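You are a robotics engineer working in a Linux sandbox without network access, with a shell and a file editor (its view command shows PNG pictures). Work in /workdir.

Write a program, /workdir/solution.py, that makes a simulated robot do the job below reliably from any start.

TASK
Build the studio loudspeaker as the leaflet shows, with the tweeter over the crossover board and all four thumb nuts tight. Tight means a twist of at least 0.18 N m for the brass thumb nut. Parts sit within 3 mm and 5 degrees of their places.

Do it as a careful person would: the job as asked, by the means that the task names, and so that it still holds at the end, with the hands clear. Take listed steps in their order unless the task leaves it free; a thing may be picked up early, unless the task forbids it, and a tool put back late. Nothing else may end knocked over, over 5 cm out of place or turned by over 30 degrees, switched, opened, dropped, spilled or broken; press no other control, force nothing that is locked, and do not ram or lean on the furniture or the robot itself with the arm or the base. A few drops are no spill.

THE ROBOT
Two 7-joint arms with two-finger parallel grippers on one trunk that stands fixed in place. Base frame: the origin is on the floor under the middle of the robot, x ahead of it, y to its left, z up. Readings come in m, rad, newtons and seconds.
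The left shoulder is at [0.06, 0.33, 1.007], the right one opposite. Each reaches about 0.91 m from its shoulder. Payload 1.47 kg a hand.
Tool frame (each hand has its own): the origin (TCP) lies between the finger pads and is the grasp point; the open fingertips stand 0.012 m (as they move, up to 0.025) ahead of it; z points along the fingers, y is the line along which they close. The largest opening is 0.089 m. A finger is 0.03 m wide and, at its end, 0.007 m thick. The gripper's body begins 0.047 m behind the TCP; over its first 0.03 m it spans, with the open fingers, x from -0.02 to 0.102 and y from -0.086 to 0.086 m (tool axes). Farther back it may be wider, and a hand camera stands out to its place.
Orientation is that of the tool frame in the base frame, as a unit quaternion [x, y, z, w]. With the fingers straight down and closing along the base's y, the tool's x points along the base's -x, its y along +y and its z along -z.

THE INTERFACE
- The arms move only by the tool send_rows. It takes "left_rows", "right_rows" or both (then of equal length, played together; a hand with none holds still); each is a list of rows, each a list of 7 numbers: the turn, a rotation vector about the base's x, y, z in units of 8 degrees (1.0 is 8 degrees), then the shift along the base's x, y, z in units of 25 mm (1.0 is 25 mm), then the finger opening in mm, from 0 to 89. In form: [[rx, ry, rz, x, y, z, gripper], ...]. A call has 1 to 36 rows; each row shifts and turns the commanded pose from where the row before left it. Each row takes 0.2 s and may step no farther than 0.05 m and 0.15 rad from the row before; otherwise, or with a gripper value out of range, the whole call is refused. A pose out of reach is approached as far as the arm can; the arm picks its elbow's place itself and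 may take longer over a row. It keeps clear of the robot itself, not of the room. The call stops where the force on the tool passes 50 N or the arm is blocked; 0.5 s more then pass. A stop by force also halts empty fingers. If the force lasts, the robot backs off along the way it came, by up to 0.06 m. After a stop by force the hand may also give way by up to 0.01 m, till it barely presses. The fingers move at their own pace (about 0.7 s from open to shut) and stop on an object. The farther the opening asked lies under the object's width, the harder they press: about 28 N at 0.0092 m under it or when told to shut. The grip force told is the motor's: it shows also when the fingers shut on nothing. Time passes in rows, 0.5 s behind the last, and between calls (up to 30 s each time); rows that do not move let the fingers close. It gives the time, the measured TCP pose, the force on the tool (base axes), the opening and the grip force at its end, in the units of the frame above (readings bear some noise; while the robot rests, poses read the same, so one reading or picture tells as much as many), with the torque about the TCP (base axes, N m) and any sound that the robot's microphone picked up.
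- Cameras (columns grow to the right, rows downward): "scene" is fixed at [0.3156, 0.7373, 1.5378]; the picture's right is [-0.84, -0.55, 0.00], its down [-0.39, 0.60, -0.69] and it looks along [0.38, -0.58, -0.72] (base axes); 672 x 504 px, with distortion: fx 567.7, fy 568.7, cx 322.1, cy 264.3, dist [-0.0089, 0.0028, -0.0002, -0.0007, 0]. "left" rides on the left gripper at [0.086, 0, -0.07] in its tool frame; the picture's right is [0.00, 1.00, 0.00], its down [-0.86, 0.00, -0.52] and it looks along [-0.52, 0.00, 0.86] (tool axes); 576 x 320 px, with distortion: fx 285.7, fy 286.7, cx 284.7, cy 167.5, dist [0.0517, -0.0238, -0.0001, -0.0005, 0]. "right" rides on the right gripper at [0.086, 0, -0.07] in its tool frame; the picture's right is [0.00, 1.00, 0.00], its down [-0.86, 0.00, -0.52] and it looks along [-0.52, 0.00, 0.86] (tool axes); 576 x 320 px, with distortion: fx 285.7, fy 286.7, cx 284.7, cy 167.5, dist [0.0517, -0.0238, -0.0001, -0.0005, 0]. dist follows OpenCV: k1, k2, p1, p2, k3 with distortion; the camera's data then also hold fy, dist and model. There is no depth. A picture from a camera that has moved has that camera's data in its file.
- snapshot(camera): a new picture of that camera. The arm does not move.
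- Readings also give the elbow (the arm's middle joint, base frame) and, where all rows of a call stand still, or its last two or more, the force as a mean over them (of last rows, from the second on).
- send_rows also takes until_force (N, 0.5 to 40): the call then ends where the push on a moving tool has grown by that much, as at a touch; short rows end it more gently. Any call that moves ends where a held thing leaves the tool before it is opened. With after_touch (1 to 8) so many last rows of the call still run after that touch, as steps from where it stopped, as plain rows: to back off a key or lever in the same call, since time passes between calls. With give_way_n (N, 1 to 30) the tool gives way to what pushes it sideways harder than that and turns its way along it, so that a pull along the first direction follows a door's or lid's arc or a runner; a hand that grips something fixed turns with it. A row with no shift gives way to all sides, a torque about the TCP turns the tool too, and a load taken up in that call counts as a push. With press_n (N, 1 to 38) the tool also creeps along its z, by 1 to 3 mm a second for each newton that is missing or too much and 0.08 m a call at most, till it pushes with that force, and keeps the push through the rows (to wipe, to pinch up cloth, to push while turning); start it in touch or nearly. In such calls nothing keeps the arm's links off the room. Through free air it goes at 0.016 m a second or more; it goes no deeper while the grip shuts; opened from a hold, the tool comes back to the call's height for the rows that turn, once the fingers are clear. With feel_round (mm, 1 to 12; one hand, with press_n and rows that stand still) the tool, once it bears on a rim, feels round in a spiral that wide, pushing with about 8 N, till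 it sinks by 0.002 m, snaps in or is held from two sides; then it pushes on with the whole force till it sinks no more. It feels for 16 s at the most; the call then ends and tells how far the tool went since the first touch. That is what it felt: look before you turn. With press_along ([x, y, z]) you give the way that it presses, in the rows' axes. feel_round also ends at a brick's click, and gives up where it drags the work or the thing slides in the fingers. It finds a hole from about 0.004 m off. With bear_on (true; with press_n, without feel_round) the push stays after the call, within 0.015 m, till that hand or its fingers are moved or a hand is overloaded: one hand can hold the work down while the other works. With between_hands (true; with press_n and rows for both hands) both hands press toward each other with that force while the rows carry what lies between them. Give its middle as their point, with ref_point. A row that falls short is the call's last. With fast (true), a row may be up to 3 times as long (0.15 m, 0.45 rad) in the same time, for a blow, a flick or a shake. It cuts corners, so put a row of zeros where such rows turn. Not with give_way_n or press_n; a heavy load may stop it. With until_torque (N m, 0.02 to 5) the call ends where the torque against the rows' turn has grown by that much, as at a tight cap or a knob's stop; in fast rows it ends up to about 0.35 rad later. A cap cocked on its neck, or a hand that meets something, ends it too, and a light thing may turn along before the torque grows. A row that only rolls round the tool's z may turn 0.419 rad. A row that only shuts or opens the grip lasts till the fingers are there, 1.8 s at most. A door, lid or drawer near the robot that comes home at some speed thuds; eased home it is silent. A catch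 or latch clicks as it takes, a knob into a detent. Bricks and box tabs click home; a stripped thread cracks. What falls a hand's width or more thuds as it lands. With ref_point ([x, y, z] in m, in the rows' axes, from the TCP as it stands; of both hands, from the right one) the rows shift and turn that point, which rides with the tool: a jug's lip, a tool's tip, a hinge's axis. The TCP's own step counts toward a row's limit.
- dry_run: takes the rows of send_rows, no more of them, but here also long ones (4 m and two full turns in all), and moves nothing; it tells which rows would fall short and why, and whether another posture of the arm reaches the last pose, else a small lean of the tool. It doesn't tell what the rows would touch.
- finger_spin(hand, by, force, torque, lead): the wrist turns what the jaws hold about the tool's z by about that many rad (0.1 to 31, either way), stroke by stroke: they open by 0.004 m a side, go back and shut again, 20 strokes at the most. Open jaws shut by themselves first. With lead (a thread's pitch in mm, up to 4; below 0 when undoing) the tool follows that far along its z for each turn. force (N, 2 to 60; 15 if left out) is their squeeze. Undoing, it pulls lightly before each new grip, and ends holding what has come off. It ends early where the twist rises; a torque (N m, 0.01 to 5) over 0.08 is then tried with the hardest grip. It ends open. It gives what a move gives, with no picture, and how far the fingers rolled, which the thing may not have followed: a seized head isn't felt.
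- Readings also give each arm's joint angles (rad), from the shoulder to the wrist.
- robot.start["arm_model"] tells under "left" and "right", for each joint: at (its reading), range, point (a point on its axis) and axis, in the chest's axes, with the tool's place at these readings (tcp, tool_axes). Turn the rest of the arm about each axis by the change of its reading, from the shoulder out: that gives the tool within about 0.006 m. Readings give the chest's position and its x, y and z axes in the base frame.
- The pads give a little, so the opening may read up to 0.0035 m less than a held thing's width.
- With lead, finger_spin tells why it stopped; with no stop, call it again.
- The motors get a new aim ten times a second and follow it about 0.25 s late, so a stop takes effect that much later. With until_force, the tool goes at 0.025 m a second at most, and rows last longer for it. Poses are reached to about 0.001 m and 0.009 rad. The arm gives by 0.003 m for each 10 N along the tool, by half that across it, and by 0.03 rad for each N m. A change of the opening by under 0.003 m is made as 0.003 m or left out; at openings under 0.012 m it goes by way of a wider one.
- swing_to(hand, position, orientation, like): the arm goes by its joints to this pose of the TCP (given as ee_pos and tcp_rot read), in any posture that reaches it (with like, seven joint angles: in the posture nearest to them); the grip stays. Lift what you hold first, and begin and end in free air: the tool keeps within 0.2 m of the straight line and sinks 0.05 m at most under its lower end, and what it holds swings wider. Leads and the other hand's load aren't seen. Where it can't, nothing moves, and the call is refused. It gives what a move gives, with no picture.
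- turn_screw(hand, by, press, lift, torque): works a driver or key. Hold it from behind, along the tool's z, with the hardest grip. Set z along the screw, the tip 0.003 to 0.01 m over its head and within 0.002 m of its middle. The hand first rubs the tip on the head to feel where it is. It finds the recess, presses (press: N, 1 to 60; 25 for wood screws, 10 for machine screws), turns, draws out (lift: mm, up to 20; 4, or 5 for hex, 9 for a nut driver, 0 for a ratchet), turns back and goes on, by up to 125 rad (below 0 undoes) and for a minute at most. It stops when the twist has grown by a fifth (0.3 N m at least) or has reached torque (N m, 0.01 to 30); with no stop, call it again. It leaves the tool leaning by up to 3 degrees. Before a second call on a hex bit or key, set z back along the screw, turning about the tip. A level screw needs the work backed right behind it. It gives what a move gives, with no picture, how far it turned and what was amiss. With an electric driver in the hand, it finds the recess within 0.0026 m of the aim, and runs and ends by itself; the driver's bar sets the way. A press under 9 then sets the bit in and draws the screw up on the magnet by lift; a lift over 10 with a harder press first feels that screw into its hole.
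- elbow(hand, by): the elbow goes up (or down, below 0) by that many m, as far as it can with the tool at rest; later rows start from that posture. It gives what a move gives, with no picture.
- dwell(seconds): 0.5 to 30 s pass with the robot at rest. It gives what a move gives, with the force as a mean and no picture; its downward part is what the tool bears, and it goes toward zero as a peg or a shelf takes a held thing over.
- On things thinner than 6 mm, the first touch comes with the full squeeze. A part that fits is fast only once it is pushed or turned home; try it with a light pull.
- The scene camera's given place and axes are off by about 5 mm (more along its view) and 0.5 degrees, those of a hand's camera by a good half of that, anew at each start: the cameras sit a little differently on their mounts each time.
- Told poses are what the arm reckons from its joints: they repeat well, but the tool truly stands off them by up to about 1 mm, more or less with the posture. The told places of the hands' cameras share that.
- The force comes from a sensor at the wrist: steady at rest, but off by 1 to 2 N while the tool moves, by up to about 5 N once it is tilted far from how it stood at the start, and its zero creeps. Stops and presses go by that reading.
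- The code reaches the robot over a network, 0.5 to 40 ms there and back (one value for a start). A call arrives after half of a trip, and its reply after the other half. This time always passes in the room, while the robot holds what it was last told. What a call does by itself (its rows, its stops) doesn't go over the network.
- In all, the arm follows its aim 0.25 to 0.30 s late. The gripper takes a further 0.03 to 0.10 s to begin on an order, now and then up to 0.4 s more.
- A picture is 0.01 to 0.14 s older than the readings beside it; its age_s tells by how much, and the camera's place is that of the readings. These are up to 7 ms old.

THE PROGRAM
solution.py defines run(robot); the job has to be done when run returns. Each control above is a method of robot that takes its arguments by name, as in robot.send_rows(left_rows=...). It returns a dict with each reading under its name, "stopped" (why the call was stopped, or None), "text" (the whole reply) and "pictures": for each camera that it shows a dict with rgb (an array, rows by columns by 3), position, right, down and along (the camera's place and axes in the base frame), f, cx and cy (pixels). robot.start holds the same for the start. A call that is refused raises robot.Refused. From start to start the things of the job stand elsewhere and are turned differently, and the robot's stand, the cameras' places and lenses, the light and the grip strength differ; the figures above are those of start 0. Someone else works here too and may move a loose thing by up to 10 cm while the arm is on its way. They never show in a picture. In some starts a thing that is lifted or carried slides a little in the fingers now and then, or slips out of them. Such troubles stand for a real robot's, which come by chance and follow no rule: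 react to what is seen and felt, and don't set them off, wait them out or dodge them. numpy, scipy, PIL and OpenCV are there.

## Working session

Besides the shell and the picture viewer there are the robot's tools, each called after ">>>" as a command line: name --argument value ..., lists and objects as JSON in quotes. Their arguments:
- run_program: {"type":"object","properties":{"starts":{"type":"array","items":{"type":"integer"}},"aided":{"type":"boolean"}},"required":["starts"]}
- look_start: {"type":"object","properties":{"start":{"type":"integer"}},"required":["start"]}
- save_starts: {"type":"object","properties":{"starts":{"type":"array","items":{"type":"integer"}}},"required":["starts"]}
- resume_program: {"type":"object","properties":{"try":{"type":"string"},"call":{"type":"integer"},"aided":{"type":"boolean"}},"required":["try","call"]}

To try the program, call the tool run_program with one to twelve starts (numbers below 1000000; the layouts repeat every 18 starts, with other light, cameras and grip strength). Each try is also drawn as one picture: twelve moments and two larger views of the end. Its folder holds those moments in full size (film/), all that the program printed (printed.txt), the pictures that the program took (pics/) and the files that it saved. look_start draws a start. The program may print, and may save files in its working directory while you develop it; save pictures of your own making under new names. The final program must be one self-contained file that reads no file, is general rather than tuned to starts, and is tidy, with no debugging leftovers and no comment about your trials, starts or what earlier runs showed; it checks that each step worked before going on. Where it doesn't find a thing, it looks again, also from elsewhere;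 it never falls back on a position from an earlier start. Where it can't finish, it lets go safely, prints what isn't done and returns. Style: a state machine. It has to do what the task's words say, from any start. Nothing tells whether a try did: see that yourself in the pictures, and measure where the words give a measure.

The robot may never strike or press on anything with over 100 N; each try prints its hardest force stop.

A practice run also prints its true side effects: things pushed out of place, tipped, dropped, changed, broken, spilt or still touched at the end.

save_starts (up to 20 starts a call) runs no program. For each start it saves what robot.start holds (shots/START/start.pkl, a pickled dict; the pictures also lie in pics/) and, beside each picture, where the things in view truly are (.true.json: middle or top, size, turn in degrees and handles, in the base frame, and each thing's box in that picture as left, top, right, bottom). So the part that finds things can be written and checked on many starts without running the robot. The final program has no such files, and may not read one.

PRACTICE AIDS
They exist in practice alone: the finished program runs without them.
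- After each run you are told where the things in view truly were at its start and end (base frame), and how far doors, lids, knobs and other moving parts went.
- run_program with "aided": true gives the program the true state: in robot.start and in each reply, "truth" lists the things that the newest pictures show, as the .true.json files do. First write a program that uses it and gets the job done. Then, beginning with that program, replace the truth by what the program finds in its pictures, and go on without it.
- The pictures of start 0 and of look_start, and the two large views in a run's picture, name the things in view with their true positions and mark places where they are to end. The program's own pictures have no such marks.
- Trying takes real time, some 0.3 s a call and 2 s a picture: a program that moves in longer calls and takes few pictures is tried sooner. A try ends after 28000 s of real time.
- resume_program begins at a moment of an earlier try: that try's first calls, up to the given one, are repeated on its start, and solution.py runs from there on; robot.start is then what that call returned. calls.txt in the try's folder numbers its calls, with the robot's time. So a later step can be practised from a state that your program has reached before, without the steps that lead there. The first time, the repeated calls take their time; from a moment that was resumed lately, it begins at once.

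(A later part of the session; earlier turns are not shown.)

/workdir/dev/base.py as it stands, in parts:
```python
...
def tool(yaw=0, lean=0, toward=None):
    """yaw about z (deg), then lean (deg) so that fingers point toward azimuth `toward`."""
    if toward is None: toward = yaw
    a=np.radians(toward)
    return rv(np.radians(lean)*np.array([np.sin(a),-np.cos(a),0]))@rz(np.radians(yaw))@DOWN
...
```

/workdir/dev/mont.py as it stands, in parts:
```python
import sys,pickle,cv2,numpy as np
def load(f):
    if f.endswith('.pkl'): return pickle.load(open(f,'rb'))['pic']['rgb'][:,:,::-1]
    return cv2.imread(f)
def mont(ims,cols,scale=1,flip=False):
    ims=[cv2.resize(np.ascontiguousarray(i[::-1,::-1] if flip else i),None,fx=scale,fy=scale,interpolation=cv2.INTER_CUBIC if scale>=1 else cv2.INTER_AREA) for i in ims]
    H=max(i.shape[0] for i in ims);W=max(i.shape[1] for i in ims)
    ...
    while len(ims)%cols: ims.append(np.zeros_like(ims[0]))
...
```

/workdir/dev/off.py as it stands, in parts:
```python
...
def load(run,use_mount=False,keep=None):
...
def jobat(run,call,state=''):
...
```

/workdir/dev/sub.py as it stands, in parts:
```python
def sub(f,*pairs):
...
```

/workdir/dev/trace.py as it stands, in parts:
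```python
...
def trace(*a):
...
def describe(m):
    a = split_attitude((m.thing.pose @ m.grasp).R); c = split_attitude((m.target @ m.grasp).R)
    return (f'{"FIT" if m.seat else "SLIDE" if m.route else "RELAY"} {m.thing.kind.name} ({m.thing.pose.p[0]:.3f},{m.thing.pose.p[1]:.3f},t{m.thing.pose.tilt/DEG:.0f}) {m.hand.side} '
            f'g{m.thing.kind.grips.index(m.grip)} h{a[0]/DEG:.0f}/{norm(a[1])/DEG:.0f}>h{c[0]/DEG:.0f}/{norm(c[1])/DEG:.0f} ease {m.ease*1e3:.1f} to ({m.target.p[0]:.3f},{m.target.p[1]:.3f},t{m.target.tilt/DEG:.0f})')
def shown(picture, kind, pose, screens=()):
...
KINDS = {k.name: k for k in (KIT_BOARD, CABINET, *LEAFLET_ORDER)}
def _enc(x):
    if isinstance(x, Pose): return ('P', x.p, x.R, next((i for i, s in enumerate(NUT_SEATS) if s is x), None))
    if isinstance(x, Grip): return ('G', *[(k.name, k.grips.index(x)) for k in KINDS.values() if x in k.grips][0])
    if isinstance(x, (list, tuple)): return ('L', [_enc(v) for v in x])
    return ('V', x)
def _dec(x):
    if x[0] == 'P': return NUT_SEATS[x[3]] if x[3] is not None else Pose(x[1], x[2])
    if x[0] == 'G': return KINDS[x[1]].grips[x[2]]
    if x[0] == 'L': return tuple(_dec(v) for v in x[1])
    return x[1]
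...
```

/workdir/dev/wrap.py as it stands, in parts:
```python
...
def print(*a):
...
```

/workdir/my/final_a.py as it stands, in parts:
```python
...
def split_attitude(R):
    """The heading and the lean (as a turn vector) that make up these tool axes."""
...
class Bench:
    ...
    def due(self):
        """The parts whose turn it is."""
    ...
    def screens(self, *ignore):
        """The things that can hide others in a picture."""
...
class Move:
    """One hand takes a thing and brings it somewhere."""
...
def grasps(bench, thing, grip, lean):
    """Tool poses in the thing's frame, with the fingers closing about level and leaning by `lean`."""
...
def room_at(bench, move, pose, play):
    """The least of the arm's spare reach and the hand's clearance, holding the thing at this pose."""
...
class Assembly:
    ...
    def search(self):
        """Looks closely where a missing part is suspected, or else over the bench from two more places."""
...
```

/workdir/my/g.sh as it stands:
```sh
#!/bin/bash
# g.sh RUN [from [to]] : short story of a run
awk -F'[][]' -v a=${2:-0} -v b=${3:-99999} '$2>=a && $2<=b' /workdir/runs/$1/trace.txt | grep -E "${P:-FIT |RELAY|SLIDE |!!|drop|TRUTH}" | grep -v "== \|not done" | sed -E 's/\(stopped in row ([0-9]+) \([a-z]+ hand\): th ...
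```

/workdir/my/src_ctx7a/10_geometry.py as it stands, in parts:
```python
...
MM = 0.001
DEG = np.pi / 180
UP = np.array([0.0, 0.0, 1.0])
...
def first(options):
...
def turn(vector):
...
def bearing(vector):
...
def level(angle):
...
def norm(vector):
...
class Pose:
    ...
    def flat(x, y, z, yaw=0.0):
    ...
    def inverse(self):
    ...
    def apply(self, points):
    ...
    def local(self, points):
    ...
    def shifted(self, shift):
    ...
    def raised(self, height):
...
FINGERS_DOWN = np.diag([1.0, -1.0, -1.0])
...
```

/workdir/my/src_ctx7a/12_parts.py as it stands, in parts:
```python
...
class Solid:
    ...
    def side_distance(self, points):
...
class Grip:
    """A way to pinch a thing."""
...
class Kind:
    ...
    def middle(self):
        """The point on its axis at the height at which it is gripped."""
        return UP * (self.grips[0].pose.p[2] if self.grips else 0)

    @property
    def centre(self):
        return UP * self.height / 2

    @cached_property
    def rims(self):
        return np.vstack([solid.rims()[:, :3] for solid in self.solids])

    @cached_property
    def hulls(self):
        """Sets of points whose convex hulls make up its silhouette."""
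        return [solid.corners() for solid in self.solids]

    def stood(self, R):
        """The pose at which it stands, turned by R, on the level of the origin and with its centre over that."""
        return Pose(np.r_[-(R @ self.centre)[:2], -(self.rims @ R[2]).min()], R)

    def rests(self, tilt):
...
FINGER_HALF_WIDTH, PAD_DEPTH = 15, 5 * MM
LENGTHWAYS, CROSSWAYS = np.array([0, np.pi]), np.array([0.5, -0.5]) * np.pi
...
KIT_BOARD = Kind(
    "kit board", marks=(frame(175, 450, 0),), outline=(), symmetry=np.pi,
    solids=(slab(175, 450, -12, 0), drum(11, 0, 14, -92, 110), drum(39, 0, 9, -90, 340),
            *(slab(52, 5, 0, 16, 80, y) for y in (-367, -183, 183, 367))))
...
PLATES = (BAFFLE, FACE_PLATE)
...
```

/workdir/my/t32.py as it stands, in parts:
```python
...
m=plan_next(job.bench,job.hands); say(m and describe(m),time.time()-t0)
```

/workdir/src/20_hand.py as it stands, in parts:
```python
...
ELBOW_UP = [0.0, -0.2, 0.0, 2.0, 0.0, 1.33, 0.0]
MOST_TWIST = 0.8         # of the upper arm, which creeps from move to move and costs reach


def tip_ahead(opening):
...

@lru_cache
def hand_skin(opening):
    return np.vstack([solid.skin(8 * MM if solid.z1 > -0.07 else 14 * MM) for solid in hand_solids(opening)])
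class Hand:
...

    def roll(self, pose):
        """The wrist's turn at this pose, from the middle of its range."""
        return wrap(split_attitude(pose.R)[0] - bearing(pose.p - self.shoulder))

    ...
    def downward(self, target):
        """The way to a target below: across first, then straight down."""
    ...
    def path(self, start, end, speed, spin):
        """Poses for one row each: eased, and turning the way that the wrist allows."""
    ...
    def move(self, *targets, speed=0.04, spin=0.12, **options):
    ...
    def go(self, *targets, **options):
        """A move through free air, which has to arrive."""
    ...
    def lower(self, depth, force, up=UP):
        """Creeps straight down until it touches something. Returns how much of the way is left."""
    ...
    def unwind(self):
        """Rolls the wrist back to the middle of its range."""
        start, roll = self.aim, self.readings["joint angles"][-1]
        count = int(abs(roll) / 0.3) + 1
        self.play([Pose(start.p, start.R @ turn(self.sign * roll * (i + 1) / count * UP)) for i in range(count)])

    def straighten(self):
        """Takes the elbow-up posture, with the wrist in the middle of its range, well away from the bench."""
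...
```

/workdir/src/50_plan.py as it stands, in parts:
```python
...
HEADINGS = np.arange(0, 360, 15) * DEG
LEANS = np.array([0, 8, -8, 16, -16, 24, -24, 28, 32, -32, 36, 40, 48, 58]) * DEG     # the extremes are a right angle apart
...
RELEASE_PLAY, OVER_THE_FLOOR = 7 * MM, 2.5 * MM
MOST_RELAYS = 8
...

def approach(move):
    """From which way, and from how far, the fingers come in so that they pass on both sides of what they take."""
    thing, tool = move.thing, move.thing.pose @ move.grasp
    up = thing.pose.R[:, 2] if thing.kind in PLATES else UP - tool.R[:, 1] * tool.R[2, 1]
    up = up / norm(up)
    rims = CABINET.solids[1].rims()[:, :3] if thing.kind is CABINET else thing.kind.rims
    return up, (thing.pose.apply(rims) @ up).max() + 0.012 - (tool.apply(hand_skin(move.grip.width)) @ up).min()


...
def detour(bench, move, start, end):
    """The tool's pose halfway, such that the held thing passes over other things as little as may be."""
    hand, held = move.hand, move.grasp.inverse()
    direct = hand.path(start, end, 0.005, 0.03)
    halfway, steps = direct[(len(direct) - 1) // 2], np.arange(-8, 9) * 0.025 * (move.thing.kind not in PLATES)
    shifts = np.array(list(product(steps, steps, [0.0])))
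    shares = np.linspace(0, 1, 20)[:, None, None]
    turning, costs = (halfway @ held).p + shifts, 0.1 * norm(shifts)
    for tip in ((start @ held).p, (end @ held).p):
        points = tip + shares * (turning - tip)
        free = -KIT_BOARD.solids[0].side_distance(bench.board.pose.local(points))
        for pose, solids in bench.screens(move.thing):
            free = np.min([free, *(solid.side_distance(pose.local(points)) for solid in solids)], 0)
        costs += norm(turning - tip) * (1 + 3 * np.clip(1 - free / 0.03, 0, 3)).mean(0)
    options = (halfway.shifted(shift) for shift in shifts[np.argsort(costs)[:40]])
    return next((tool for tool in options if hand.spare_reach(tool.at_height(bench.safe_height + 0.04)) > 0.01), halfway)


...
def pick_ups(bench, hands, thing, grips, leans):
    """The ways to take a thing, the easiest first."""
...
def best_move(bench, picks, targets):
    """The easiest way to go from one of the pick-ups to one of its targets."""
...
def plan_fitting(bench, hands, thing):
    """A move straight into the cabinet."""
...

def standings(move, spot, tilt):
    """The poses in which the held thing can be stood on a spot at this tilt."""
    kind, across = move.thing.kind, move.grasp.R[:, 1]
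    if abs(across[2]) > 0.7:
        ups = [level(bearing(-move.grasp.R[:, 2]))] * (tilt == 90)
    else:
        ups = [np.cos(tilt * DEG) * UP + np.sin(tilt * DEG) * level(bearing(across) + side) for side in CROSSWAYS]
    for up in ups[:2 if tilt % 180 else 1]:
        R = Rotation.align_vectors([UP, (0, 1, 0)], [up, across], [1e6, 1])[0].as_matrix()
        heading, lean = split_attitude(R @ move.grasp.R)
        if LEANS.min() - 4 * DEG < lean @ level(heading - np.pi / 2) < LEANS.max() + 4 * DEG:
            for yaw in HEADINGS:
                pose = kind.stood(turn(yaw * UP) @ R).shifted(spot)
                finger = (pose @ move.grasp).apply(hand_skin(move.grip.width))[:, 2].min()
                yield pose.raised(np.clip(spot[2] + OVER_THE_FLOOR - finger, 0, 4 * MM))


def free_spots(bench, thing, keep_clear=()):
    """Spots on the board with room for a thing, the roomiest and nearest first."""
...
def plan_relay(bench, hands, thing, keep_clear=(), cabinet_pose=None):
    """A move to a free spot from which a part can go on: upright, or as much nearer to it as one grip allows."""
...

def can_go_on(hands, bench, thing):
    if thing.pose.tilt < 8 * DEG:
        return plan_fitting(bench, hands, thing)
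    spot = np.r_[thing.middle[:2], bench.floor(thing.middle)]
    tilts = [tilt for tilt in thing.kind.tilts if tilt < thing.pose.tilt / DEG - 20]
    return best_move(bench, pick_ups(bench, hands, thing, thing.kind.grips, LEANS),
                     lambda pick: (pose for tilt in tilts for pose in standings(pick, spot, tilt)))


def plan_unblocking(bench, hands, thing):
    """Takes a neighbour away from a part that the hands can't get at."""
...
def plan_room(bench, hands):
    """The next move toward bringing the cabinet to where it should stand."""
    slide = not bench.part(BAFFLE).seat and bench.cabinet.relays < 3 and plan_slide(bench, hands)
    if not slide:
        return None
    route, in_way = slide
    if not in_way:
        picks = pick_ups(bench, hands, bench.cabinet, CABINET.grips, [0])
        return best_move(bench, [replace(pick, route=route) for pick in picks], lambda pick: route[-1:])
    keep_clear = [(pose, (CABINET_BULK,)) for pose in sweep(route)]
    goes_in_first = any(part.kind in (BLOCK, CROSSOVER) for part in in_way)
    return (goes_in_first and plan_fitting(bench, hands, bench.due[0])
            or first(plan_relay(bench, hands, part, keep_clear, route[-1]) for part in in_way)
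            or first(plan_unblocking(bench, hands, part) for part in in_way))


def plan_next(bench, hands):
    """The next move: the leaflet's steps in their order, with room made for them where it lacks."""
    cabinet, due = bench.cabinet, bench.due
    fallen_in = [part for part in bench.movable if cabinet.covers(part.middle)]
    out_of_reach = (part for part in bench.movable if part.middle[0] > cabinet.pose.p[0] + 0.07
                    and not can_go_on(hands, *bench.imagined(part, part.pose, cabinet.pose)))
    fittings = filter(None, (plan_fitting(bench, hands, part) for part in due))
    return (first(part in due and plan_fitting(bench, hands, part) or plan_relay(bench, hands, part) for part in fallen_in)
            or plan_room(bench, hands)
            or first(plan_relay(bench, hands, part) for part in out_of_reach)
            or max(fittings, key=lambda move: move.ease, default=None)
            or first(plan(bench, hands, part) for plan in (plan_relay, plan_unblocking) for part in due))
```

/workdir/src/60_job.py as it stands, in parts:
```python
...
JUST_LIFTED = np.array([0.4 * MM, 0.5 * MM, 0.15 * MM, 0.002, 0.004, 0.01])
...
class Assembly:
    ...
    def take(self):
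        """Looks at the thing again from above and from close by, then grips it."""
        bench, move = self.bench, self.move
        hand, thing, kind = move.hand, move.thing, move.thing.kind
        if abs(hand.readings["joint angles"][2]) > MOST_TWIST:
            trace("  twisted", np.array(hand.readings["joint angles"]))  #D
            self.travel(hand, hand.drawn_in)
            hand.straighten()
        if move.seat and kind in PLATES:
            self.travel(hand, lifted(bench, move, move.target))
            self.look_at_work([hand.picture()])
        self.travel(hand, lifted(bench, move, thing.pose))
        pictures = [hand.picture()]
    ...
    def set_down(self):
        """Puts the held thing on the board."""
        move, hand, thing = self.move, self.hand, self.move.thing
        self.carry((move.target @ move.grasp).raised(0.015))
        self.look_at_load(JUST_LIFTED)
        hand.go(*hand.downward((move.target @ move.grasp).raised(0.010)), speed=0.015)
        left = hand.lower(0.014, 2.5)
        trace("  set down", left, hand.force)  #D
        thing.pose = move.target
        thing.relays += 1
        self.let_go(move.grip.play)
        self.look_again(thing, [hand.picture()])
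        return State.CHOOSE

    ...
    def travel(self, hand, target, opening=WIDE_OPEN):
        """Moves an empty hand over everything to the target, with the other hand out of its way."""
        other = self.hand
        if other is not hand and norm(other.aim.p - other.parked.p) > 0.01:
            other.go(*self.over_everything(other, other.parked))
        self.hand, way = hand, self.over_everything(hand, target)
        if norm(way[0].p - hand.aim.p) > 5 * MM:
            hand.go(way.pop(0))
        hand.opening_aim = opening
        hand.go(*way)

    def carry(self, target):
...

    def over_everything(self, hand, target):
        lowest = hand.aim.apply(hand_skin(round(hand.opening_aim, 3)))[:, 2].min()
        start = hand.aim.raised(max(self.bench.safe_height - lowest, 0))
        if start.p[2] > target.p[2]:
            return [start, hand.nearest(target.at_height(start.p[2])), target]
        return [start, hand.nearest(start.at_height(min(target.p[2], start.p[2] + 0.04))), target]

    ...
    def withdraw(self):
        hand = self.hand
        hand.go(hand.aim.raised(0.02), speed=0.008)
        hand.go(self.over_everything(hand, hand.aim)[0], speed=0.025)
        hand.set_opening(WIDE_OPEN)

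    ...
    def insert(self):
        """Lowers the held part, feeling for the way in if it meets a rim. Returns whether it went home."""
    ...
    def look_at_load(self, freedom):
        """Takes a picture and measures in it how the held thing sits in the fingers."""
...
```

```bash
cd /workdir && cat > my/t33.py <<'E'
import glob,re,collections
C=collections.Counter(); S=collections.Counter(); per={}
for f in sorted(glob.glob('runs/*/trace.txt')):
    L=open(f).read().splitlines()
    if not L or not L[0].startswith('[0]'): continue
    cur=None;n=0;m=0
    for l in L:
        g=re.search(r'\] (FIT|RELAY) ([a-z ]+) \(',l)
        if g: cur=g.group(2)
        if re.search(r'\]   grip ',l) and cur: C[cur]+=1;m+=1
        if 'left the tool' in l and 'TEST' not in l and '~' in l: S[cur]+=1;n+=1
    per[f.split('/')[1]]=(n,m)
for k in C: print(k,S[k],C[k])
print({k:v for k,v in per.items() if v[1]>3})
E
python3 my/t33.py
```

```text
damping block 2 77
crossover board 0 34
baffle board 2 32
woofer 2 29
tweeter 0 27
bass port tube 1 71
face plate 1 31
thumb nut 15 192
{'011_start0': (0, 10), '015_start0': (0, 20), '016_start0': (1, 6), '016_start1': (1, 13), '016_start3': (0, 12), '016_start4': (0, 11), '016_start5': (0, 11), '020_start10': (1, 17), '020_start17': (0, 15), '020_start2': (0, 12), '020_start3': (0, 15), '020_start4': (0, 13), '020_start5': (0, 13), '020_start6': (0, 12), '020_start8': (3, 12), '020_start9': (1, 12), '023_start21': (3, 18), '023_start24': (2, 17), '023_start26': (2, 20), '024_start11': (1, 10), '024_start13': (0, 10), '024_start4': (0, 14), '024_start5': (0, 8), '024_start9': (0, 6), '025_start36': (0, 8), '025_start42': (0, 18), '025_start44': (0, 16), '027_start42': (0, 14), '027_start43': (0, 13), '027_start46': (1, 8), '027_start52': (3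, 18), '027_start53': (2, 18), '029_start37': (1, 13), '029_start39': (0, 13), '029_start45': (0, 13), '031_start57': (0, 7), '031_start58': (0, 7), '031_start59': (0, 10), '031_start61': (0, 7)}
```

```bash
cd /workdir && cat > my/t34.py <<'E'
import glob,re,collections
for f in sorted(glob.glob('runs/*/trace.txt')):
    L=open(f).read().splitlines()
    if not L or not L[0].startswith('[0]'): continue
    cur=None;g0=0
    for i,l in enumerate(L):
        g=re.search(r'\] (FIT|RELAY) ([a-z ]+) \(',l)
        if g: cur=g.group(1)[0]+' '+g.group(2)
        c=int(l[1:l.index(']')]) if l.startswith('[') else 0
        if re.search(r'\]   grip ',l): g0=c
        if 'left the tool' in l and 'TEST' not in l and '~' in l:
            d=next((x for x in L[i:i+40] if ' drop ' in x),'')
            print(f.split('/')[1],cur,'+',c-g0,re.search(r'row (\d+)',l).group(1) if 'row' in l else '', re.sub(r'.*\] \[\(','',d)[:40])
E
python3 my/t34.py
```

```text
009_start0 R damping block + 2 8 
016_start0 F woofer + 3 7 
016_start1 R thumb nut + 5 9 
020_start10 R thumb nut + 1 5 
020_start8 R bass port tube + 3 11 
020_start8 F woofer + 1 5 
020_start8 F thumb nut + 2 7 
020_start9 R thumb nut + 2 7 
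023_start21 R thumb nut + 1 4 [0.59, 0.154, 0.761], 0)]
023_start21 R thumb nut + 3 1 [0.589, 0.156, 0.761], 0)]
023_start21 F thumb nut + 2 8 [0.526, -0.231, 0.761], 0)]
023_start24 F face plate + 2 5 [0.734, -0.257, 0.772], 0)]
023_start24 F thumb nut + 3 6 [0.549, -0.096, 0.761], 0)]
023_start26 F thumb nut + 1 4 [0.614, -0.194, 0.761], 0)]
023_start26 F thumb nut + 1 4 [0.614, -0.195, 0.761], 0)]
024_start11 F damping block + 13 2 [0.638, 0.043, 0.779], 0)]
027_start46 F baffle board + 2 6 [0.721, 0.149, 0.769], 6)]
027_start52 R thumb nut + 3 7 [0.773, -0.094, 0.761], 0)]
027_start52 F baffle board + 2 7 [0.738, 0.225, 0.772], 7)]
027_start52 F thumb nut + 3 4 [0.506, -0.033, 0.761], 0)]
027_start53 F thumb nut + 2 18 [0.577, -0.105, 0.761], 0)]
027_start53 R thumb nut + 3 14 [0.582, -0.157, 0.763], 50)]
029_start37 R thumb nut + 2 8 [0.558, 0.014, 0.761], 0)]
```

```bash
cd /workdir && P=. W=200 my/g.sh 031_start59 240 262 | cut -c1-190; python3 dev/show.py 031_start61 2 1 200 201 202 203 204 2>&1 | tail -1; cat dev/show.py
```

```text
[240] drop damping block [ 0.5342 -0.1231 0.7673] truth [0.535, -0.131, 0.776], 11)]
[240] found F 0.83 [ 0.5327 -0.1299 0.7624] 11 ERR [-0. -0.5 1.1] t11
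[240] neighbour bass port tube 0.87 571 [-0.01 -0.21 0.55]
[240] neighbour thumb nut 0.88 226 [-0.29 -0.12 0.09]
[240] neighbour thumb nut 0.86 224 [-0.02 -0.17 0.21]
[240] neighbour thumb nut 0.89 75 [ 0.09 -0.77 0.12]
[240] RELAY damping block (0.533,-0.130,t11) left g0 h-33/48>h-45/59 ease -3.6 to (0.547,-0.370,t0)
[243] look again 0.82 0.82 142 [ 0.28 0.4 -0.04] -0.17 ERR [ 0.2 -0.1 1.1] t11
[246] look again 0.82 0.81 230 [-0.3666 0.3927 -0.1002] 0.11 ERR [-0.1 0.3 1. ] t11
[250] grip 0.0559 27.7 [ 0.5 -0.2 -0.1] [ 0.05 -0.21 -0.71] [ 0.824 0.637 -0.098]
[251] carry 67 51 46 47 48 48 15
[253] ~ send_rows TEST: the held thing left the tool | 
[253] !! set_down: the held thing has slipped out
[258] missed None [ -14.2 -101.7 -12.3] [-4.25 -6.89 -5.74]
[258] !! search: (it fell short)
[260] missed None [ -1.5 -0.9 -15.4] [ 0. -0.12 -0.11]
[261] missed None [ -1.8 -0.6 -11.9] [-0.13 -0.46 -0.1 ]
[261] !! recover: (it fell short)
3
"""show.py RUN cols scale tag... : pictures with fitted dots (tag may be a-b)"""
import sys,pickle,cv2,numpy as np
sys.path.insert(0,'/workdir/dev'); from mont import mont
L=pickle.load(open(f'/workdir/runs/{sys.argv[1]}/log.pkl','rb')); sc=float(sys.argv[3]); ims=[]
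want=lambda t: any(int(x.split('-')[0])<=t<=int(x.split('-')[-1]) for x in sys.argv[4:])
for e in L:
    if not want(e['tag']): continue
    im=(255*(np.asarray(e['data']['rgb'])[:,:,::-1]/255)**0.75).astype(np.uint8); im=cv2.resize(im,None,fx=sc,fy=sc,interpolation=cv2.INTER_CUBIC)
    for d,c in zip(e['dots'],[(0,0,255),(0,255,255),(255,0,255),(255,255,0)]*3):
        for uv in d: cv2.circle(im,tuple(np.round(((uv+.5)*sc-.5)*16).astype(int)),10,c,-1,cv2.LINE_AA,4)
    cv2.putText(im,f"{e['tag']}{e['side'][0]}",(4,16),0,.55,(255,255,255),2); ims.append(im)
cv2.imwrite('/workdir/my/a.png',mont(ims,int(sys.argv[2]))); print(len(ims))
```

```bash
cd /workdir && sed -n '250,264p' runs/031_start59/calls.txt | cut -c1-260; cat dev/off.py | head -30; cat my/t32.py; cat src/10_geometry.py | sed -n '1,106p'
```

```text
250 525.2 s send_rows
251 526.6 s send_rows
252 528.2 s send_rows
253 530.7 s send_rows
254 531.7 s send_rows
255 533.1 s send_rows
256 534.6 s send_rows
257 535.8 s send_rows
258 540.8 s send_rows
259 541.6 s send_rows
260 542.6 s send_rows
261 543.6 s send_rows
262 544.4 s send_rows
263 545.4 s send_rows
264 546.4 s send_rows
import glob,pickle,json,sys,time,os
src="".join(open(f).read() for f in sorted(glob.glob("/workdir/src/*.py"))+["/workdir/dev/trace.py"])
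exec(compile(src,'src','exec'),globals())
sys.path.insert(0,'/workdir/dev')
from mont import mont
np.set_printoptions(precision=4, suppress=True, linewidth=170)
class FakeHand:
    def __init__(s,side): s.side=side; s.mount_error=np.zeros(6); s.balance=(0.0,0.0,np.log(85)); s.board_z=None; s.sign=1 if side=='left' else -1
def load(run,use_mount=False,keep=None):
    log=pickle.load(open(f'/workdir/runs/{run}/log.pkl','rb'))
    if keep: log=keep(log)
    H={s:FakeHand(s) for s in ('left','right')}; out=[]
    for e in log:
        h=H[e['side']]; h.pose=Pose(e['p'],e['R']); h.opening=e['opening']
        if use_mount: h.mount_error=e['mount']; h.board_z=e['board_z']
        p=Picture(e['data'],h); p.tag=e['tag']; p.entry=e; out.append(p)
    return H,out
def truth(n):
    T={}
    for f in glob.glob(f'/workdir/shots/{n%18}/pics/*.true.json'):
        for t in json.load(open(f))['things']:
            T[(t['name'],tuple(t['centre']))]=t
    T=list(T.values()); y0=Y0[n%18]
    for name,c,z in (('loudspeaker cabinet',(.717,y0,.814),(.752,.876)),('baffle board',(.735,y0+.275,.774),(.768,.78)),('loudspeaker face plate',(.735,y0-.275,.772),(.768,.776))):
        if not any(t['name']==name for t in T): T.append(dict(name=name,centre=list(c),yaw=-90,tilt=0,foot_top_z=z))
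    return T
Y0={}
for y,ns in ((.12,(0,1,13)),(.07,(7,8,17)),(.02,(3,4,5,6,11,12,15,16)),(-.03,(2,9,14)),(-.08,(10,))):
    for n in ns: Y0[n]=y
def tpose(t): return Pose.flat(t['centre'][0],t['centre'][1],t['foot_top_z'][0],np.radians(t['yaw']+90))
exec(open('/workdir/dev/off.py').read())
job=jobat(sys.argv[1],int(sys.argv[2]),'CHOOSE'); t0=time.time()
m=plan_next(job.bench,job.hands); say(m and describe(m),time.time()-t0)
from dataclasses import dataclass, replace
from enum import Enum, auto
from functools import cached_property, lru_cache
from itertools import product

import cv2
import numpy as np
from scipy.spatial.transform import Rotation

MM = 0.001
DEG = np.pi / 180
UP = np.array([0.0, 0.0, 1.0])


class Trouble(Exception):
    """A step did not work out; the state machine decides what follows."""


def first(options):
    return next(filter(None, options), None)


# ------------------------------------------------------------------ geometry

def turn(vector):
    return Rotation.from_rotvec(vector).as_matrix()


def turn_vector(matrix):
    return Rotation.from_matrix(matrix).as_rotvec()


def wrap(angle, period=2 * np.pi):
    return (angle + period / 2) % period - period / 2


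def bearing(vector):
    return np.arctan2(vector[1], vector[0])


def level(angle):
    return np.array([np.cos(angle), np.sin(angle), 0.0])


def norm(vector):
    return np.linalg.norm(vector, axis=-1)


@dataclass(frozen=True, eq=False)
class Pose:
    p: np.ndarray
    R: np.ndarray

    @staticmethod
    def flat(x, y, z, yaw=0.0):
        return Pose(np.array([x, y, z], float), turn(yaw * UP))

    def __matmul__(self, other):
        R = self.R @ other.R
        return Pose(self.p + self.R @ other.p, 1.5 * R - 0.5 * R @ R.T @ R)    # rounding errors must not pile up

    def inverse(self):
        return Pose(-self.R.T @ self.p, self.R.T)

    def apply(self, points):
        return np.asarray(points) @ self.R.T + self.p

    def local(self, points):
        return (np.asarray(points) - self.p) @ self.R

    def shifted(self, shift):
        return Pose(self.p + shift, self.R)

    def raised(self, height):
        return self.shifted(height * UP)

    def at_height(self, z):
        return self.raised(z - self.p[2])

    def nudged(self, change):
        """Shifted and turned about its own origin, both in the parent's axes."""
        return Pose(self.p + change[:3], turn(change[3:]) @ self.R)

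    @property
    def yaw(self):
        return bearing(self.R[:, 0])

    @property
    def tilt(self):
        return np.arccos(np.clip(self.R[2, 2], -1, 1))


UPRIGHT = Pose.flat(0, 0, 0)
FINGERS_DOWN = np.diag([1.0, -1.0, -1.0])


def attitude(heading, lean=0.0, toward=0.0):
    """Tool axes with the camera on the side `heading` and the fingers leaning `toward`."""
    return turn(lean * level(toward - np.pi / 2)) @ turn(heading * UP) @ FINGERS_DOWN


def split_attitude(R):
    """The heading and the lean (as a turn vector) that make up these tool axes."""
    axis = np.cross(-UP, R[:, 2])
    lean = axis / max(norm(axis), 1e-9) * np.arctan2(norm(axis), -R[2, 2])
    return bearing((turn(-lean) @ R)[:, 0]), lean
```

```bash
cd /workdir && sed -n '30,60p' dev/off.py; cat > my/t35.py <<'E'
exec(open('/workdir/dev/off.py').read())
S=pickle.load(open('/workdir/runs/031_start59/states.pkl','rb'))
for k in S:
    if 250<=k[0]<=262:
        h={a:_dec(b) for a,b in S[k]['hands'][0].items()}
        r=h['readings']; say(k,S[k]['hand'],np.array(r['ee_pos']),np.array(r['joint angles']),np.array(r['elbow']),split_attitude(h['aim'].R))
st=pickle.load(open('/workdir/shots/5/start.pkl','rb')); say(st['arm_model']['left']['range'])
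job=jobat('031_start59',256,'SEARCH'); say([ (p.kind.name,p.look_at) for p in job.bench.missing]); say(job.hands[0].parked.p)
E
OMP_NUM_THREADS=1 timeout 200 python3 my/t35.py
```

```text
def tpose(t): return Pose.flat(t['centre'][0],t['centre'][1],t['foot_top_z'][0],np.radians(t['yaw']+90))
def bgr(p): return np.ascontiguousarray(np.asarray(p.data['rgb'])[:,:,::-1])
def overlay(p,items,scale=2,screens=(),crop=None):
    im=cv2.resize(bgr(p),None,fx=scale,fy=scale,interpolation=cv2.INTER_CUBIC)
    for kind,pose in items:
        s=p.edges(kind,pose,screens)
        for uv in p.project(pose.apply(s[:,:3])):
            cv2.circle(im,tuple(np.round(((uv+0.5)*scale-0.5)*16).astype(int)),8,(0,0,255),-1,cv2.LINE_AA,4)
    if crop is not None:
        c=(p.project(np.array(crop[0]))*scale).astype(int); r=crop[1]*scale
        im=np.pad(im,((r,r),(r,r),(0,0)))[c[1]:c[1]+2*r,c[0]:c[0]+2*r]
    return im
def bytag(P,*tags): return [next(p for p in P if p.tag==t) for t in tags]
def snaps(run,names,hand):
    out=[]
    for nm in names:
        d=pickle.load(open(f'/workdir/runs/{run}/snap_{nm}.pkl','rb')); r=d['rep']; s=hand.side
        if s+'_ee_pos' not in r: continue
        hand.pose=Pose(np.array(r[s+'_ee_pos']),Rotation.from_quat(r[s+'_tcp_rot']).as_matrix()); hand.opening=r[s+'_opening']
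        if norm(hand.pose.p-d['pic']['position'])>.13: continue
        p=Picture(d['pic'],hand); p.tag=nm; out.append(p)
    return out
def zoom(p,items,centre,r,size=420,screens=(),gamma=.6):
    im=overlay(p,[],4,crop=(centre,r)); im=(255*(im/255)**gamma).astype(np.uint8)
    c=(p.project(np.array(centre))*4).astype(int)-4*r; k=size/im.shape[0]; im=cv2.resize(im,(size,size),interpolation=cv2.INTER_CUBIC)
    for kind,pose in items:
        s=p.edges(kind,pose,screens)
        for uv in p.project(pose.apply(s[:,:3])): cv2.circle(im,tuple(np.round((((uv+.5)*4-c)*k-.5)*16).astype(int)),12,(0,0,255),-1,cv2.LINE_AA,4)
    return im
def fit_model(make,params,groups,free,rounds=4,sig=2.0):
    """make(**params)->Kind; groups: [[pose,pictures,screens,freedom]]"""
(251, 'SET_DOWN') 0 [ 0.5263 -0.1251  0.811 ] [ 0.84   0.613 -0.122  1.78  -2.297  0.112  2.463] [0.206  0.1772 1.2169] (np.float64(-0.5712270372695353), array([-0.4455, -0.7096,  0.    ]))
(253, 'RECOVER') 0 [ 0.5419 -0.1724  0.8401] [ 0.862  0.675 -0.141  1.618 -2.192  0.04   2.344] [0.2111 0.1649 1.2032] (np.float64(-0.6253070690596485), array([-0.5236, -0.7126,  0.    ]))
(257, 'CHOOSE') 0 [ 0.5418 -0.1728  0.9171] [ 1.384  0.742 -0.913  1.607 -1.717 -0.358  2.183] [0.1421 0.1201 1.201 ] (np.float64(-0.6253070690596483), array([-0.5236, -0.7126,  0.    ]))
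(257, 'SEARCH') 0 [ 0.5418 -0.1728  0.9171] [ 1.384  0.742 -0.913  1.607 -1.717 -0.358  2.183] [0.1421 0.1201 1.201 ] (np.float64(-0.6253070690596483), array([-0.5236, -0.7126,  0.    ]))
(258, 'RECOVER') 0 [0.6058 0.3582 1.0147] [ 0.026  0.984 -0.637  0.466 -2.505 -1.672  2.808] [0.328  0.3541 1.1341] (np.float64(-0.10031739233988014), array([-0.08  , -0.1163,  0.    ]))
(261, 'RECOVER') 0 [0.604  0.3576 1.0228] [ 0.021  0.965 -0.595  0.466 -2.541 -1.674  2.817] [0.3261 0.3538 1.1379] (np.float64(-0.10232027534018809), array([-0.0825, -0.1241,  0.    ]))
[[-3.05433, 3.05433], [-2.02458, 2.05949], [-3.05433, 3.05433], [-0.05236, 3.15905], [-3.05433, 3.05433], [-1.65806, 3.10669], [-3.05433, 3.05433]]Traceback (most recent call last):
  File "/workdir/my/t35.py", line 8, in <module>
    job=jobat('031_start59',256,'SEARCH'); say([ (p.kind.name,p.look_at) for p in job.bench.missing]); say(job.hands[0].parked.p)
  File "<string>", line 107, in jobat
IndexError: list index out of range
```

```bash
cd /workdir && cp -r src my/src_ctx8a && cat dev/sub.py && cat > my/ed1.py <<'E'
import sys; sys.path.insert(0,'/workdir/dev')
from sub import sub
sub('src/12_parts.py',
'''    @cached_property
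    def hulls(self):''','''    @cached_property
    def skin(self):
        return np.vstack([solid.skin(2 * MM) for solid in self.solids])

    @cached_property
    def hulls(self):''')
sub('src/20_hand.py',
'''MOST_TWIST = 0.8         # of the upper arm, which creeps from move to move and costs reach
''','''MOST_TWIST = 0.8         # of the upper arm, which creeps from move to move and costs reach
MOST_FOREARM_TWIST = 1.5     # beyond this the wrist bends the wrong way
''',
'''    def roll(self, pose):''','''    @property
    def joints(self):
        return self.readings["joint angles"]

    @property
    def outward(self):
        """The way up between the fingers."""
        across = self.aim.R[:, 1]
        return unit(UP - across * across[2])

    def roll(self, pose):''',
'''start, roll = self.aim, self.readings["joint angles"][-1]''','''start, roll = self.aim, self.joints[-1]''')
sub('src/10_geometry.py',
'''@dataclass(frozen=True, eq=False)
class Pose:''','''def unit(vector):
    return vector / max(norm(vector), 1e-9)


@dataclass(frozen=True, eq=False)
class Pose:''',
'''    lean = axis / max(norm(axis), 1e-9) * np.arctan2''','''    lean = unit(axis) * np.arctan2''')
sub('src/50_plan.py',
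'''def approach(move):''','''def pinches(thing):
    """Makeshift grips from above, for a part that lies so that none of its own can be had."""
    skin, centre = thing.pose.apply(thing.kind.skin), thing.pose.apply(thing.kind.centre)
    lengthways = bearing(min(thing.pose.R.T[:2], key=lambda axis: abs(axis[2])))
    for heading, along in product(lengthways + HEADINGS[:12], np.arange(-3, 4) * thing.kind.radius / 4):
        axes = Pose.flat(*(centre + along * level(heading)), heading)
        x, y, z = axes.local(skin).T
        for depth in (9 * MM, 18 * MM):
            tips = z[np.abs(x) < 7 * MM].max(initial=-1) - depth
            between = y[(z > tips) & (np.abs(x) < FINGER_HALF_WIDTH * MM + 0.6 * (z - tips))]
            on_pads = y[(z > tips + 3 * MM) & (np.abs(x) < 7 * MM)]
            if on_pads.size and max(np.ptp(between) - 4 * MM, 0.013) < np.ptp(on_pads) < 0.075:
                pose = thing.pose.inverse() @ axes @ Pose.flat(0, (between.max() + between.min()) / 2, tips + PAD_DEPTH)
                yield Grip(np.ptp(between), pose, tuple(LENGTHWAYS), play=0.009, drawback=0.1 * abs(along) - 0.3 * depth)


def approach(move):''',
'''    up = thing.pose.R[:, 2] if thing.kind in PLATES else UP - tool.R[:, 1] * tool.R[2, 1]
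    up = up / norm(up)
''','''    up = thing.pose.R[:, 2] if thing.kind in PLATES else way_out(tool)
''',
'''        free = -KIT_BOARD.solids[0].side_distance(bench.board.pose.local(points))
        for pose, solids in bench.screens(move.thing):
            free = np.min([free, *(solid.side_distance(pose.local(points)) for solid in solids)], 0)
        costs += norm(turning - tip) * (1 + 3 * np.clip(1 - free / 0.03, 0, 3)).mean(0)
''','''        free = inland = -KIT_BOARD.solids[0].side_distance(bench.board.pose.local(points))
        for pose, solids in bench.screens(move.thing):
            free = np.min([free, *(solid.side_distance(pose.local(points)) for solid in solids)], 0)
        harm = np.clip(1 - free / 0.03, 0, 3) * np.clip(9 - inland / 0.025, 3, 6)
        costs += norm(turning - tip) * (1 + harm).mean(0)
''',
'''    """The tool's pose halfway, such that the held thing passes over other things as little as may be."""''',
'''    """The tool's pose halfway, such that the held thing passes little over other things, least of all near the edge."""''',
'''                pose = kind.stood(turn(yaw * UP) @ R).shifted(spot)
                finger = (pose @ move.grasp).apply(hand_skin(move.grip.width))[:, 2].min()
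                yield pose.raised(np.clip(spot[2] + OVER_THE_FLOOR - finger, 0, 4 * MM))
''','''                yield stood_on(move, spot, turn(yaw * UP) @ R)


def tippings(move, spot, tilt):
    """The poses in which the held thing, to fall upright when let go, is stood on a spot at this tilt at most."""
    R = FINGERS_DOWN @ move.grasp.R.T
    lean = max(np.arccos(np.clip(R[2, 2], -1, 1)) - tilt * DEG, 0)
    R = turn(lean * unit(np.cross(R[:, 2], UP))) @ R
    return [stood_on(move, spot, turn(yaw * UP) @ R) for yaw in HEADINGS if lean < 46 * DEG]
''',
'''def standings(move, spot, tilt):''','''def stood_on(move, spot, R):
    pose = move.thing.kind.stood(R).shifted(spot)
    finger = (pose @ move.grasp).apply(hand_skin(move.grip.width))[:, 2].min()
    return pose.raised(np.clip(spot[2] + OVER_THE_FLOOR - finger, 0, 4 * MM))


def standings(move, spot, tilt):''',
'''def can_go_on(hands, bench, thing):''','''def plan_pinch(bench, hands, thing, keep_clear=()):
    """A move to a free spot with a makeshift grip."""
    if thing.relays >= MOST_RELAYS or thing.rails:
        return None
    picks = pick_ups(bench, hands, thing, pinches(thing), LEANS[np.abs(LEANS) < 33 * DEG])
    return first(best_move(bench, [pick for pick in picks if tippings(pick, spot, tilt)][:12], lambda pick: tippings(pick, spot, tilt))
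                 for tilt in (0, 25, 45, 105) for spot in free_spots(bench, thing, keep_clear)[:3])


def can_go_on(hands, bench, thing):''',
'''            or first(plan_unblocking(bench, hands, part) for part in in_way))
''','''            or first(plan_unblocking(bench, hands, part) or plan_pinch(bench, hands, part, keep_clear) for part in in_way))
''',
'''    return (first(part in due and plan_fitting(bench, hands, part) or plan_relay(bench, hands, part) for part in fallen_in)
            or plan_room(bench, hands)
''','''    rescue = first(part in due and plan_fitting(bench, hands, part) or plan_relay(bench, hands, part)
                   or plan_pinch(bench, hands, part) for part in fallen_in)
    if rescue or fallen_in and due[0].kind in PLATES:
        return rescue
    resorts = (plan_unblocking, plan_pinch)[::-1 if due[0].pose.tilt > 8 * DEG else 1]
    return (plan_room(bench, hands)
''',
'''for plan in (plan_relay, plan_unblocking) for part in due))''','''for plan in (plan_relay, *resorts) for part in due))''')
sub('src/20_hand.py',
'''    @property
    def outward(self):
        """The way up between the fingers."""
        across = self.aim.R[:, 1]
        return unit(UP - across * across[2])

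''','',
'''@lru_cache
def hand_skin''','''def way_out(tool):
    """The steepest way up that leads out from between the fingers."""
    return unit(UP - tool.R[:, 1] * tool.R[2, 1])


@lru_cache
def hand_skin''')
sub('src/60_job.py',
'''        if abs(hand.readings["joint angles"][2]) > MOST_TWIST:''','''        if abs(hand.joints[2]) > MOST_TWIST:''',
'''        self.carry((move.target @ move.grasp).raised(0.015))
        self.look_at_load(JUST_LIFTED)
        hand.go(*hand.downward((move.target @ move.grasp).raised(0.010)), speed=0.015)
        left = hand.lower(0.014, 2.5)
''','''        margin = 0.010 if move.grip in thing.kind.grips else 0.022
        self.carry((move.target @ move.grasp).raised(margin + 0.005))
        self.look_at_load(JUST_LIFTED)
        hand.go(*hand.downward((move.target @ move.grasp).raised(margin)), speed=0.015)
        left = hand.lower(1.4 * margin, 2.5)
''',
'''        other = self.hand
        if other is not hand and''','''        other = self.hand
        if abs(other.joints[4]) > MOST_FOREARM_TWIST:
            trace("  flipped", np.array(other.joints))  #D
            other.move(*self.over_everything(other, Pose(other.drawn_in.p + (0.13, -0.08 * other.sign, 0.02), other.aim.R)))
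            other.straighten()
        if other is not hand and''',
'''        lowest = hand.aim.apply(hand_skin(round(hand.opening_aim, 3)))[:, 2].min()
        start = hand.aim.raised(max(self.bench.safe_height - lowest, 0))
''','''        start = hand.aim.raised(self.depth(hand))
''',
'''    def over_everything(self, hand, target):''','''    def depth(self, hand):
        """How far a hand reaches down among the things on the bench."""
        return max(self.bench.safe_height - hand.aim.apply(hand_skin(round(hand.opening_aim, 3)))[:, 2].min(), 0)

    def over_everything(self, hand, target):''',
'''        hand.go(hand.aim.raised(0.02), speed=0.008)
        hand.go(self.over_everything(hand, hand.aim)[0], speed=0.025)
''','''        if self.depth(hand):
            hand.go(hand.aim.shifted(0.02 * way_out(hand.aim)), speed=0.008)
            hand.go(hand.aim.raised(self.depth(hand)), speed=0.025)
''')
sub('dev/trace.py',
"g{m.thing.kind.grips.index(m.grip)}","g{m.thing.kind.grips.index(m.grip) if m.grip in m.thing.kind.grips else f\"P{m.grip.width/MM:.0f}\"}",
"    if isinstance(x, Grip): return","    if isinstance(x, Grip) and not any(x in k.grips for k in KINDS.values()): return ('M', {k: _enc(v) for k, v in vars(x).items()})\n    if isinstance(x, Grip): return",
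"    if x[0] == 'G': return","    if x[0] == 'M': return Grip(**{k: _dec(v) for k, v in x[1].items()})\n    if x[0] == 'G': return")
E
python3 my/ed1.py && OMP_NUM_THREADS=1 timeout 250 python3 my/t32.py 031_start57 228; OMP_NUM_THREADS=1 timeout 250 python3 my/t32.py 031_start61 88;  OMP_NUM_THREADS=1 timeout 250 python3 my/t32.py 031_start61 212
cat > my/t36.py <<'E'
import pickle,glob,numpy as np,sys
exec(open('/workdir/dev/off.py').read())
A=[]
for f in sorted(glob.glob('runs/02[3-9]*/states.pkl')+glob.glob('runs/03*/states.pkl')):
    try: S=pickle.load(open(f,'rb'))
    except Exception: continue
    for k,s in S.items():
        for h in s['hands']:
            j=_dec(h['readings'])['joint angles']
            if k[0]>0 and (abs(j[4])>1.2 or j[5]<0.3): A.append((f.split('/')[1],k,np.round(j[4:6],2)))
say(len(A))
for a in A[:40]: say(*a)
E
timeout 200 python3 my/t36.py
```

```text
def sub(f,*pairs):
    f='/workdir/'+f; s=open(f).read()
    for a,b in zip(pairs[::2],pairs[1::2]):
        assert s.count(a)==1,(a,s.count(a)); s=s.replace(a,b)
    open(f,'w').write(s)
RELAY crossover board (0.622,-0.058,t12) right gP37 h74/0>h-0/12 ease 14.6 to (0.532,-0.280,t0) 4.750767469406128
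RELAY damping block (0.732,0.125,t42) right gP56 h18/28>h0/14 ease 10.8 to (0.546,-0.095,t0) 1.1829991340637207
None 3.336822271347046
277
023_start21 (119, 'CHOOSE') [0.17 0.21]
023_start21 (119, 'TAKE') [0.17 0.21]
023_start21 (142, 'CHOOSE') [0.16 0.2 ]
023_start21 (142, 'TAKE') [0.16 0.2 ]
023_start21 (207, 'CHOOSE') [ 0.44 -0.3 ]
023_start21 (207, 'TAKE') [ 0.44 -0.3 ]
023_start21 (238, 'CHOOSE') [-0.07  0.27]
023_start21 (238, 'TAKE') [-0.07  0.27]
023_start21 (266, 'CHOOSE') [-0.04  0.29]
023_start21 (266, 'TAKE') [-0.04  0.29]
023_start21 (293, 'CHOOSE') [-0.04  0.28]
023_start21 (293, 'TAKE') [-0.04  0.28]
023_start21 (333, 'CHOOSE') [-0.18  0.3 ]
023_start21 (333, 'TAKE') [-0.18  0.3 ]
023_start24 (129, 'CHOOSE') [ 0.46 -0.3 ]
023_start24 (129, 'TAKE') [ 0.46 -0.3 ]
023_start24 (159, 'CHOOSE') [-0.04  0.28]
023_start24 (159, 'TAKE') [-0.04  0.28]
023_start24 (188, 'CHOOSE') [0.   0.29]
023_start24 (188, 'TAKE') [0.   0.29]
023_start24 (276, 'CHOOSE') [-0.41  0.3 ]
023_start24 (276, 'TAKE') [-0.41  0.3 ]
023_start24 (428, 'SET_DOWN') [-1.36  0.58]
023_start24 (488, 'SET_DOWN') [1.68 0.8 ]
023_start24 (502, 'CHOOSE') [-1.87  0.63]
023_start24 (502, 'TAKE') [-1.87  0.63]
023_start24 (507, 'CHOOSE') [-1.53  0.76]
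023_start24 (507, 'TAKE') [-1.53  0.76]
023_start24 (515, 'CHOOSE') [-1.49  0.78]
023_start24 (515, 'TAKE') [-1.49  0.78]
023_start24 (522, 'CHOOSE') [-1.76  0.6 ]
023_start24 (522, 'TAKE') [-1.76  0.6 ]
023_start24 (546, 'SET_DOWN') [-1.71  0.43]
023_start26 (187, 'CHOOSE') [-0.25  0.28]
023_start26 (187, 'TAKE') [-0.25  0.28]
023_start26 (222, 'CHOOSE') [-0.3   0.29]
023_start26 (222, 'TAKE') [-0.3   0.29]
023_start26 (253, 'CHOOSE') [-0.23  0.29]
023_start26 (253, 'TAKE') [-0.23  0.29]
023_start26 (283, 'CHOOSE') [-0.18 -0.29]
```

```bash
cd /workdir && python3 - <<'E'
import sys; sys.path.insert(0,'/workdir/dev')
from sub import sub
sub('src/20_hand.py','''MOST_FOREARM_TWIST = 1.5     # beyond this the wrist bends the wrong way
''','',
'''    def roll(self, pose):''','''    @property
    def flipped(self):
        """Whether the forearm has turned over, so that the wrist bends the wrong way."""
        return abs(self.joints[4]) > 1 and self.joints[5] < 0.1

    def roll(self, pose):''')
sub('src/60_job.py','if abs(other.joints[4]) > MOST_FOREARM_TWIST:','if other.flipped:')
E
cat > my/t37.py <<'E'
exec(open('/workdir/dev/off.py').read())
job=jobat(sys.argv[1],int(sys.argv[2]),'CHOOSE'); b=job.bench; t=b.due[0]
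rel=b.cabinet.pose.inverse()@t.pose; say(rel.apply(t.kind.centre),rel.R); say(b.cabinet.pose.p)
P=list(pinches(t)); say(len(P)); out=[]
for g in P:
    w=b.cabinet.pose.inverse()@t.pose@g.pose; best=[]
    for lean in LEANS:
        for h in job.hands:
            for gr in grasps(b,t,g,lean):
                best.append((room_at(b,Move(h,t,g,gr,lean),t.pose,g.play),lean/DEG,h.side))
    say(np.round(w.p/MM),round(w.yaw/DEG),round(g.width/MM),len(best),max(best,default=None))
E
OMP_NUM_THREADS=1 timeout 250 python3 my/t37.py 031_start61 212; python3 dev/show.py 031_start61 2 1 206-212
```

```text
[0.0054 0.0525 0.055 ] [[ 0.7105 -0.3175 -0.6279]
 [ 0.2339  0.9482 -0.2149]
 [ 0.6637  0.0058  0.748 ]]
[0.6158 0.0363 0.7519]
22
[36. 60. 85.] 169 65 56 (np.float64(-0.0035028749003508663), np.float64(0.0), 'left')
[33. 61. 94.] -176 58 56 (np.float64(0.005294871589536426), np.float64(0.0), 'left')
[33. 61. 85.] -176 62 56 (np.float64(-0.0025713196253473723), np.float64(8.0), 'right')
[19. 60. 85.] -176 61 56 (np.float64(0.0014745481557457325), np.float64(0.0), 'right')
[46. 66. 86.] -161 55 56 (np.float64(-0.0027416021084775786), np.float64(-32.0), 'left')
[46. 66. 77.] -161 56 56 (np.float64(-0.004247774948028676), np.float64(24.0), 'left')
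[32. 61. 94.] -161 55 56 (np.float64(0.005087598342609384), np.float64(0.0), 'left')
[32. 61. 85.] -161 56 56 (np.float64(2.339738376142507e-05), np.float64(58.00000000000001), 'right')
[19. 57. 89.] -161 55 56 (np.float64(0.0046724243052260195), np.float64(28.0), 'right')
[19. 57. 80.] -161 56 56 (np.float64(0.002233954918392433), np.float64(48.0), 'right')
[ 5. 52. 77.] -161 56 56 (np.float64(0.004467228326235928), np.float64(28.0), 'right')
[ 5. 52. 68.] -161 56 56 (np.float64(0.0033925960998599943), np.float64(28.0), 'right')
[-8. 48. 64.] -161 56 56 (np.float64(0.0037800002177002575), np.float64(8.0), 'right')
[-8. 48. 55.] -161 56 56 (np.float64(0.0037798274135252326), np.float64(8.0), 'right')
[-22.  43.  51.] -161 56 56 (np.float64(0.0009483789656756902), np.float64(0.0), 'right')
[-22.  43.  42.] -161 56 56 (np.float64(0.00011424298070149166), np.float64(32.0), 'left')
[-35.  39.  39.] -161 56 56 (np.float64(0.0013692007293846084), np.float64(-8.0), 'right')
[-35.  39.  30.] -161 56 56 (np.float64(0.001037510498291135), np.float64(36.0), 'left')
[33. 62. 94.] -146 57 56 (np.float64(0.006878182628503008), np.float64(28.0), 'right')
[33. 62. 85.] -146 62 56 (np.float64(0.000808286803996491), np.float64(32.0), 'right')
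[21. 55. 85.] -146 62 56 (np.float64(0.004035816366269869), np.float64(28.0), 'right')
[34. 65. 85.] -131 65 56 (np.float64(0.0013330647274664672), np.float64(32.0), 'left')
4
```

View /workdir/my/a.png

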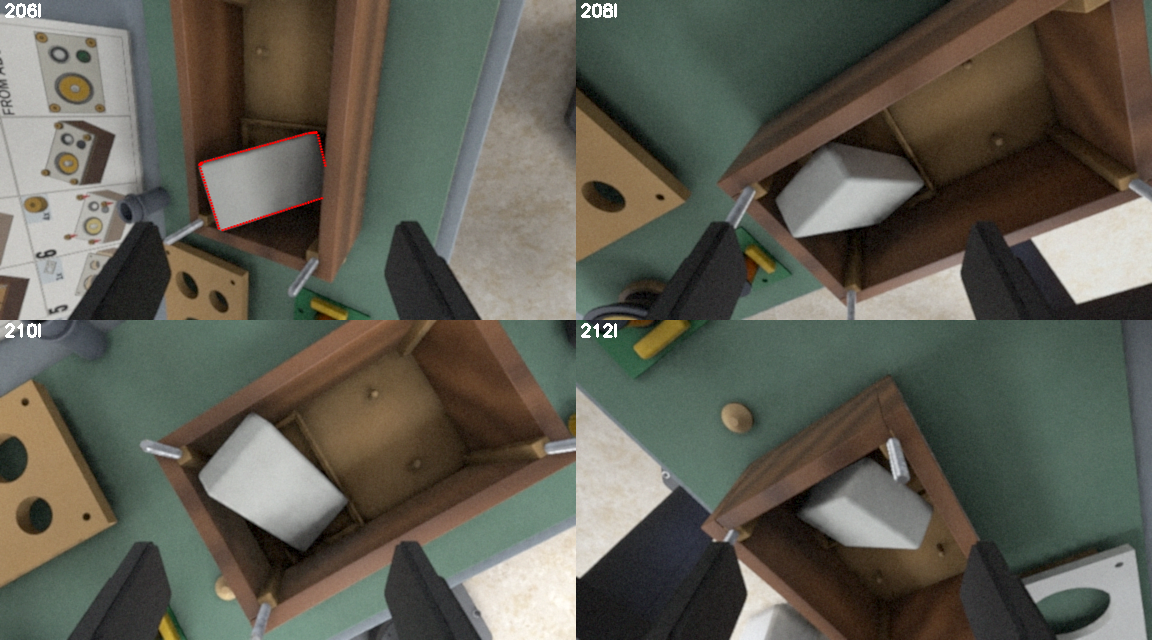

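```bash
cd /workdir && cat > my/t38.py <<'E'
exec(open('/workdir/dev/off.py').read())
job=jobat(sys.argv[1],int(sys.argv[2]),'CHOOSE'); b=job.bench; t=b.due[0]; H=job.hands
picks=pick_ups(b,H,t,pinches(t),LEANS[np.abs(LEANS)<33*DEG]); say(len(picks),t.relays,[np.round(s,3) for s in free_spots(b,t)])
say([ (p.kind.name,p.middle) for p in b.parts])
E
OMP_NUM_THREADS=1 timeout 250 python3 my/t38.py 031_start61 212
```

```text
111 0 []
[('damping block', array([0.6126, 0.0864, 0.8151])), ('crossover board', array([0.5648, 0.2698, 0.7798])), ('baffle board', array([0.7359, 0.3437, 0.7698])), ('woofer', array([0.5668, 0.4092, 0.8008])), ('tweeter', array([ 0.6112, -0.2013,  0.7828])), ('bass port tube', array([0.828 , 0.1843, 0.8053])), ('face plate', array([ 0.7344, -0.2054,  0.7718])), ('thumb nut', array([ 0.5462, -0.1549,  0.7637])), ('thumb nut', array([ 0.5463, -0.3038,  0.7637])), ('thumb nut', array([ 0.4839, -0.188 ,  0.7638])), ('thumb nut', array([ 0.4806, -0.2373,  0.7638]))]
```

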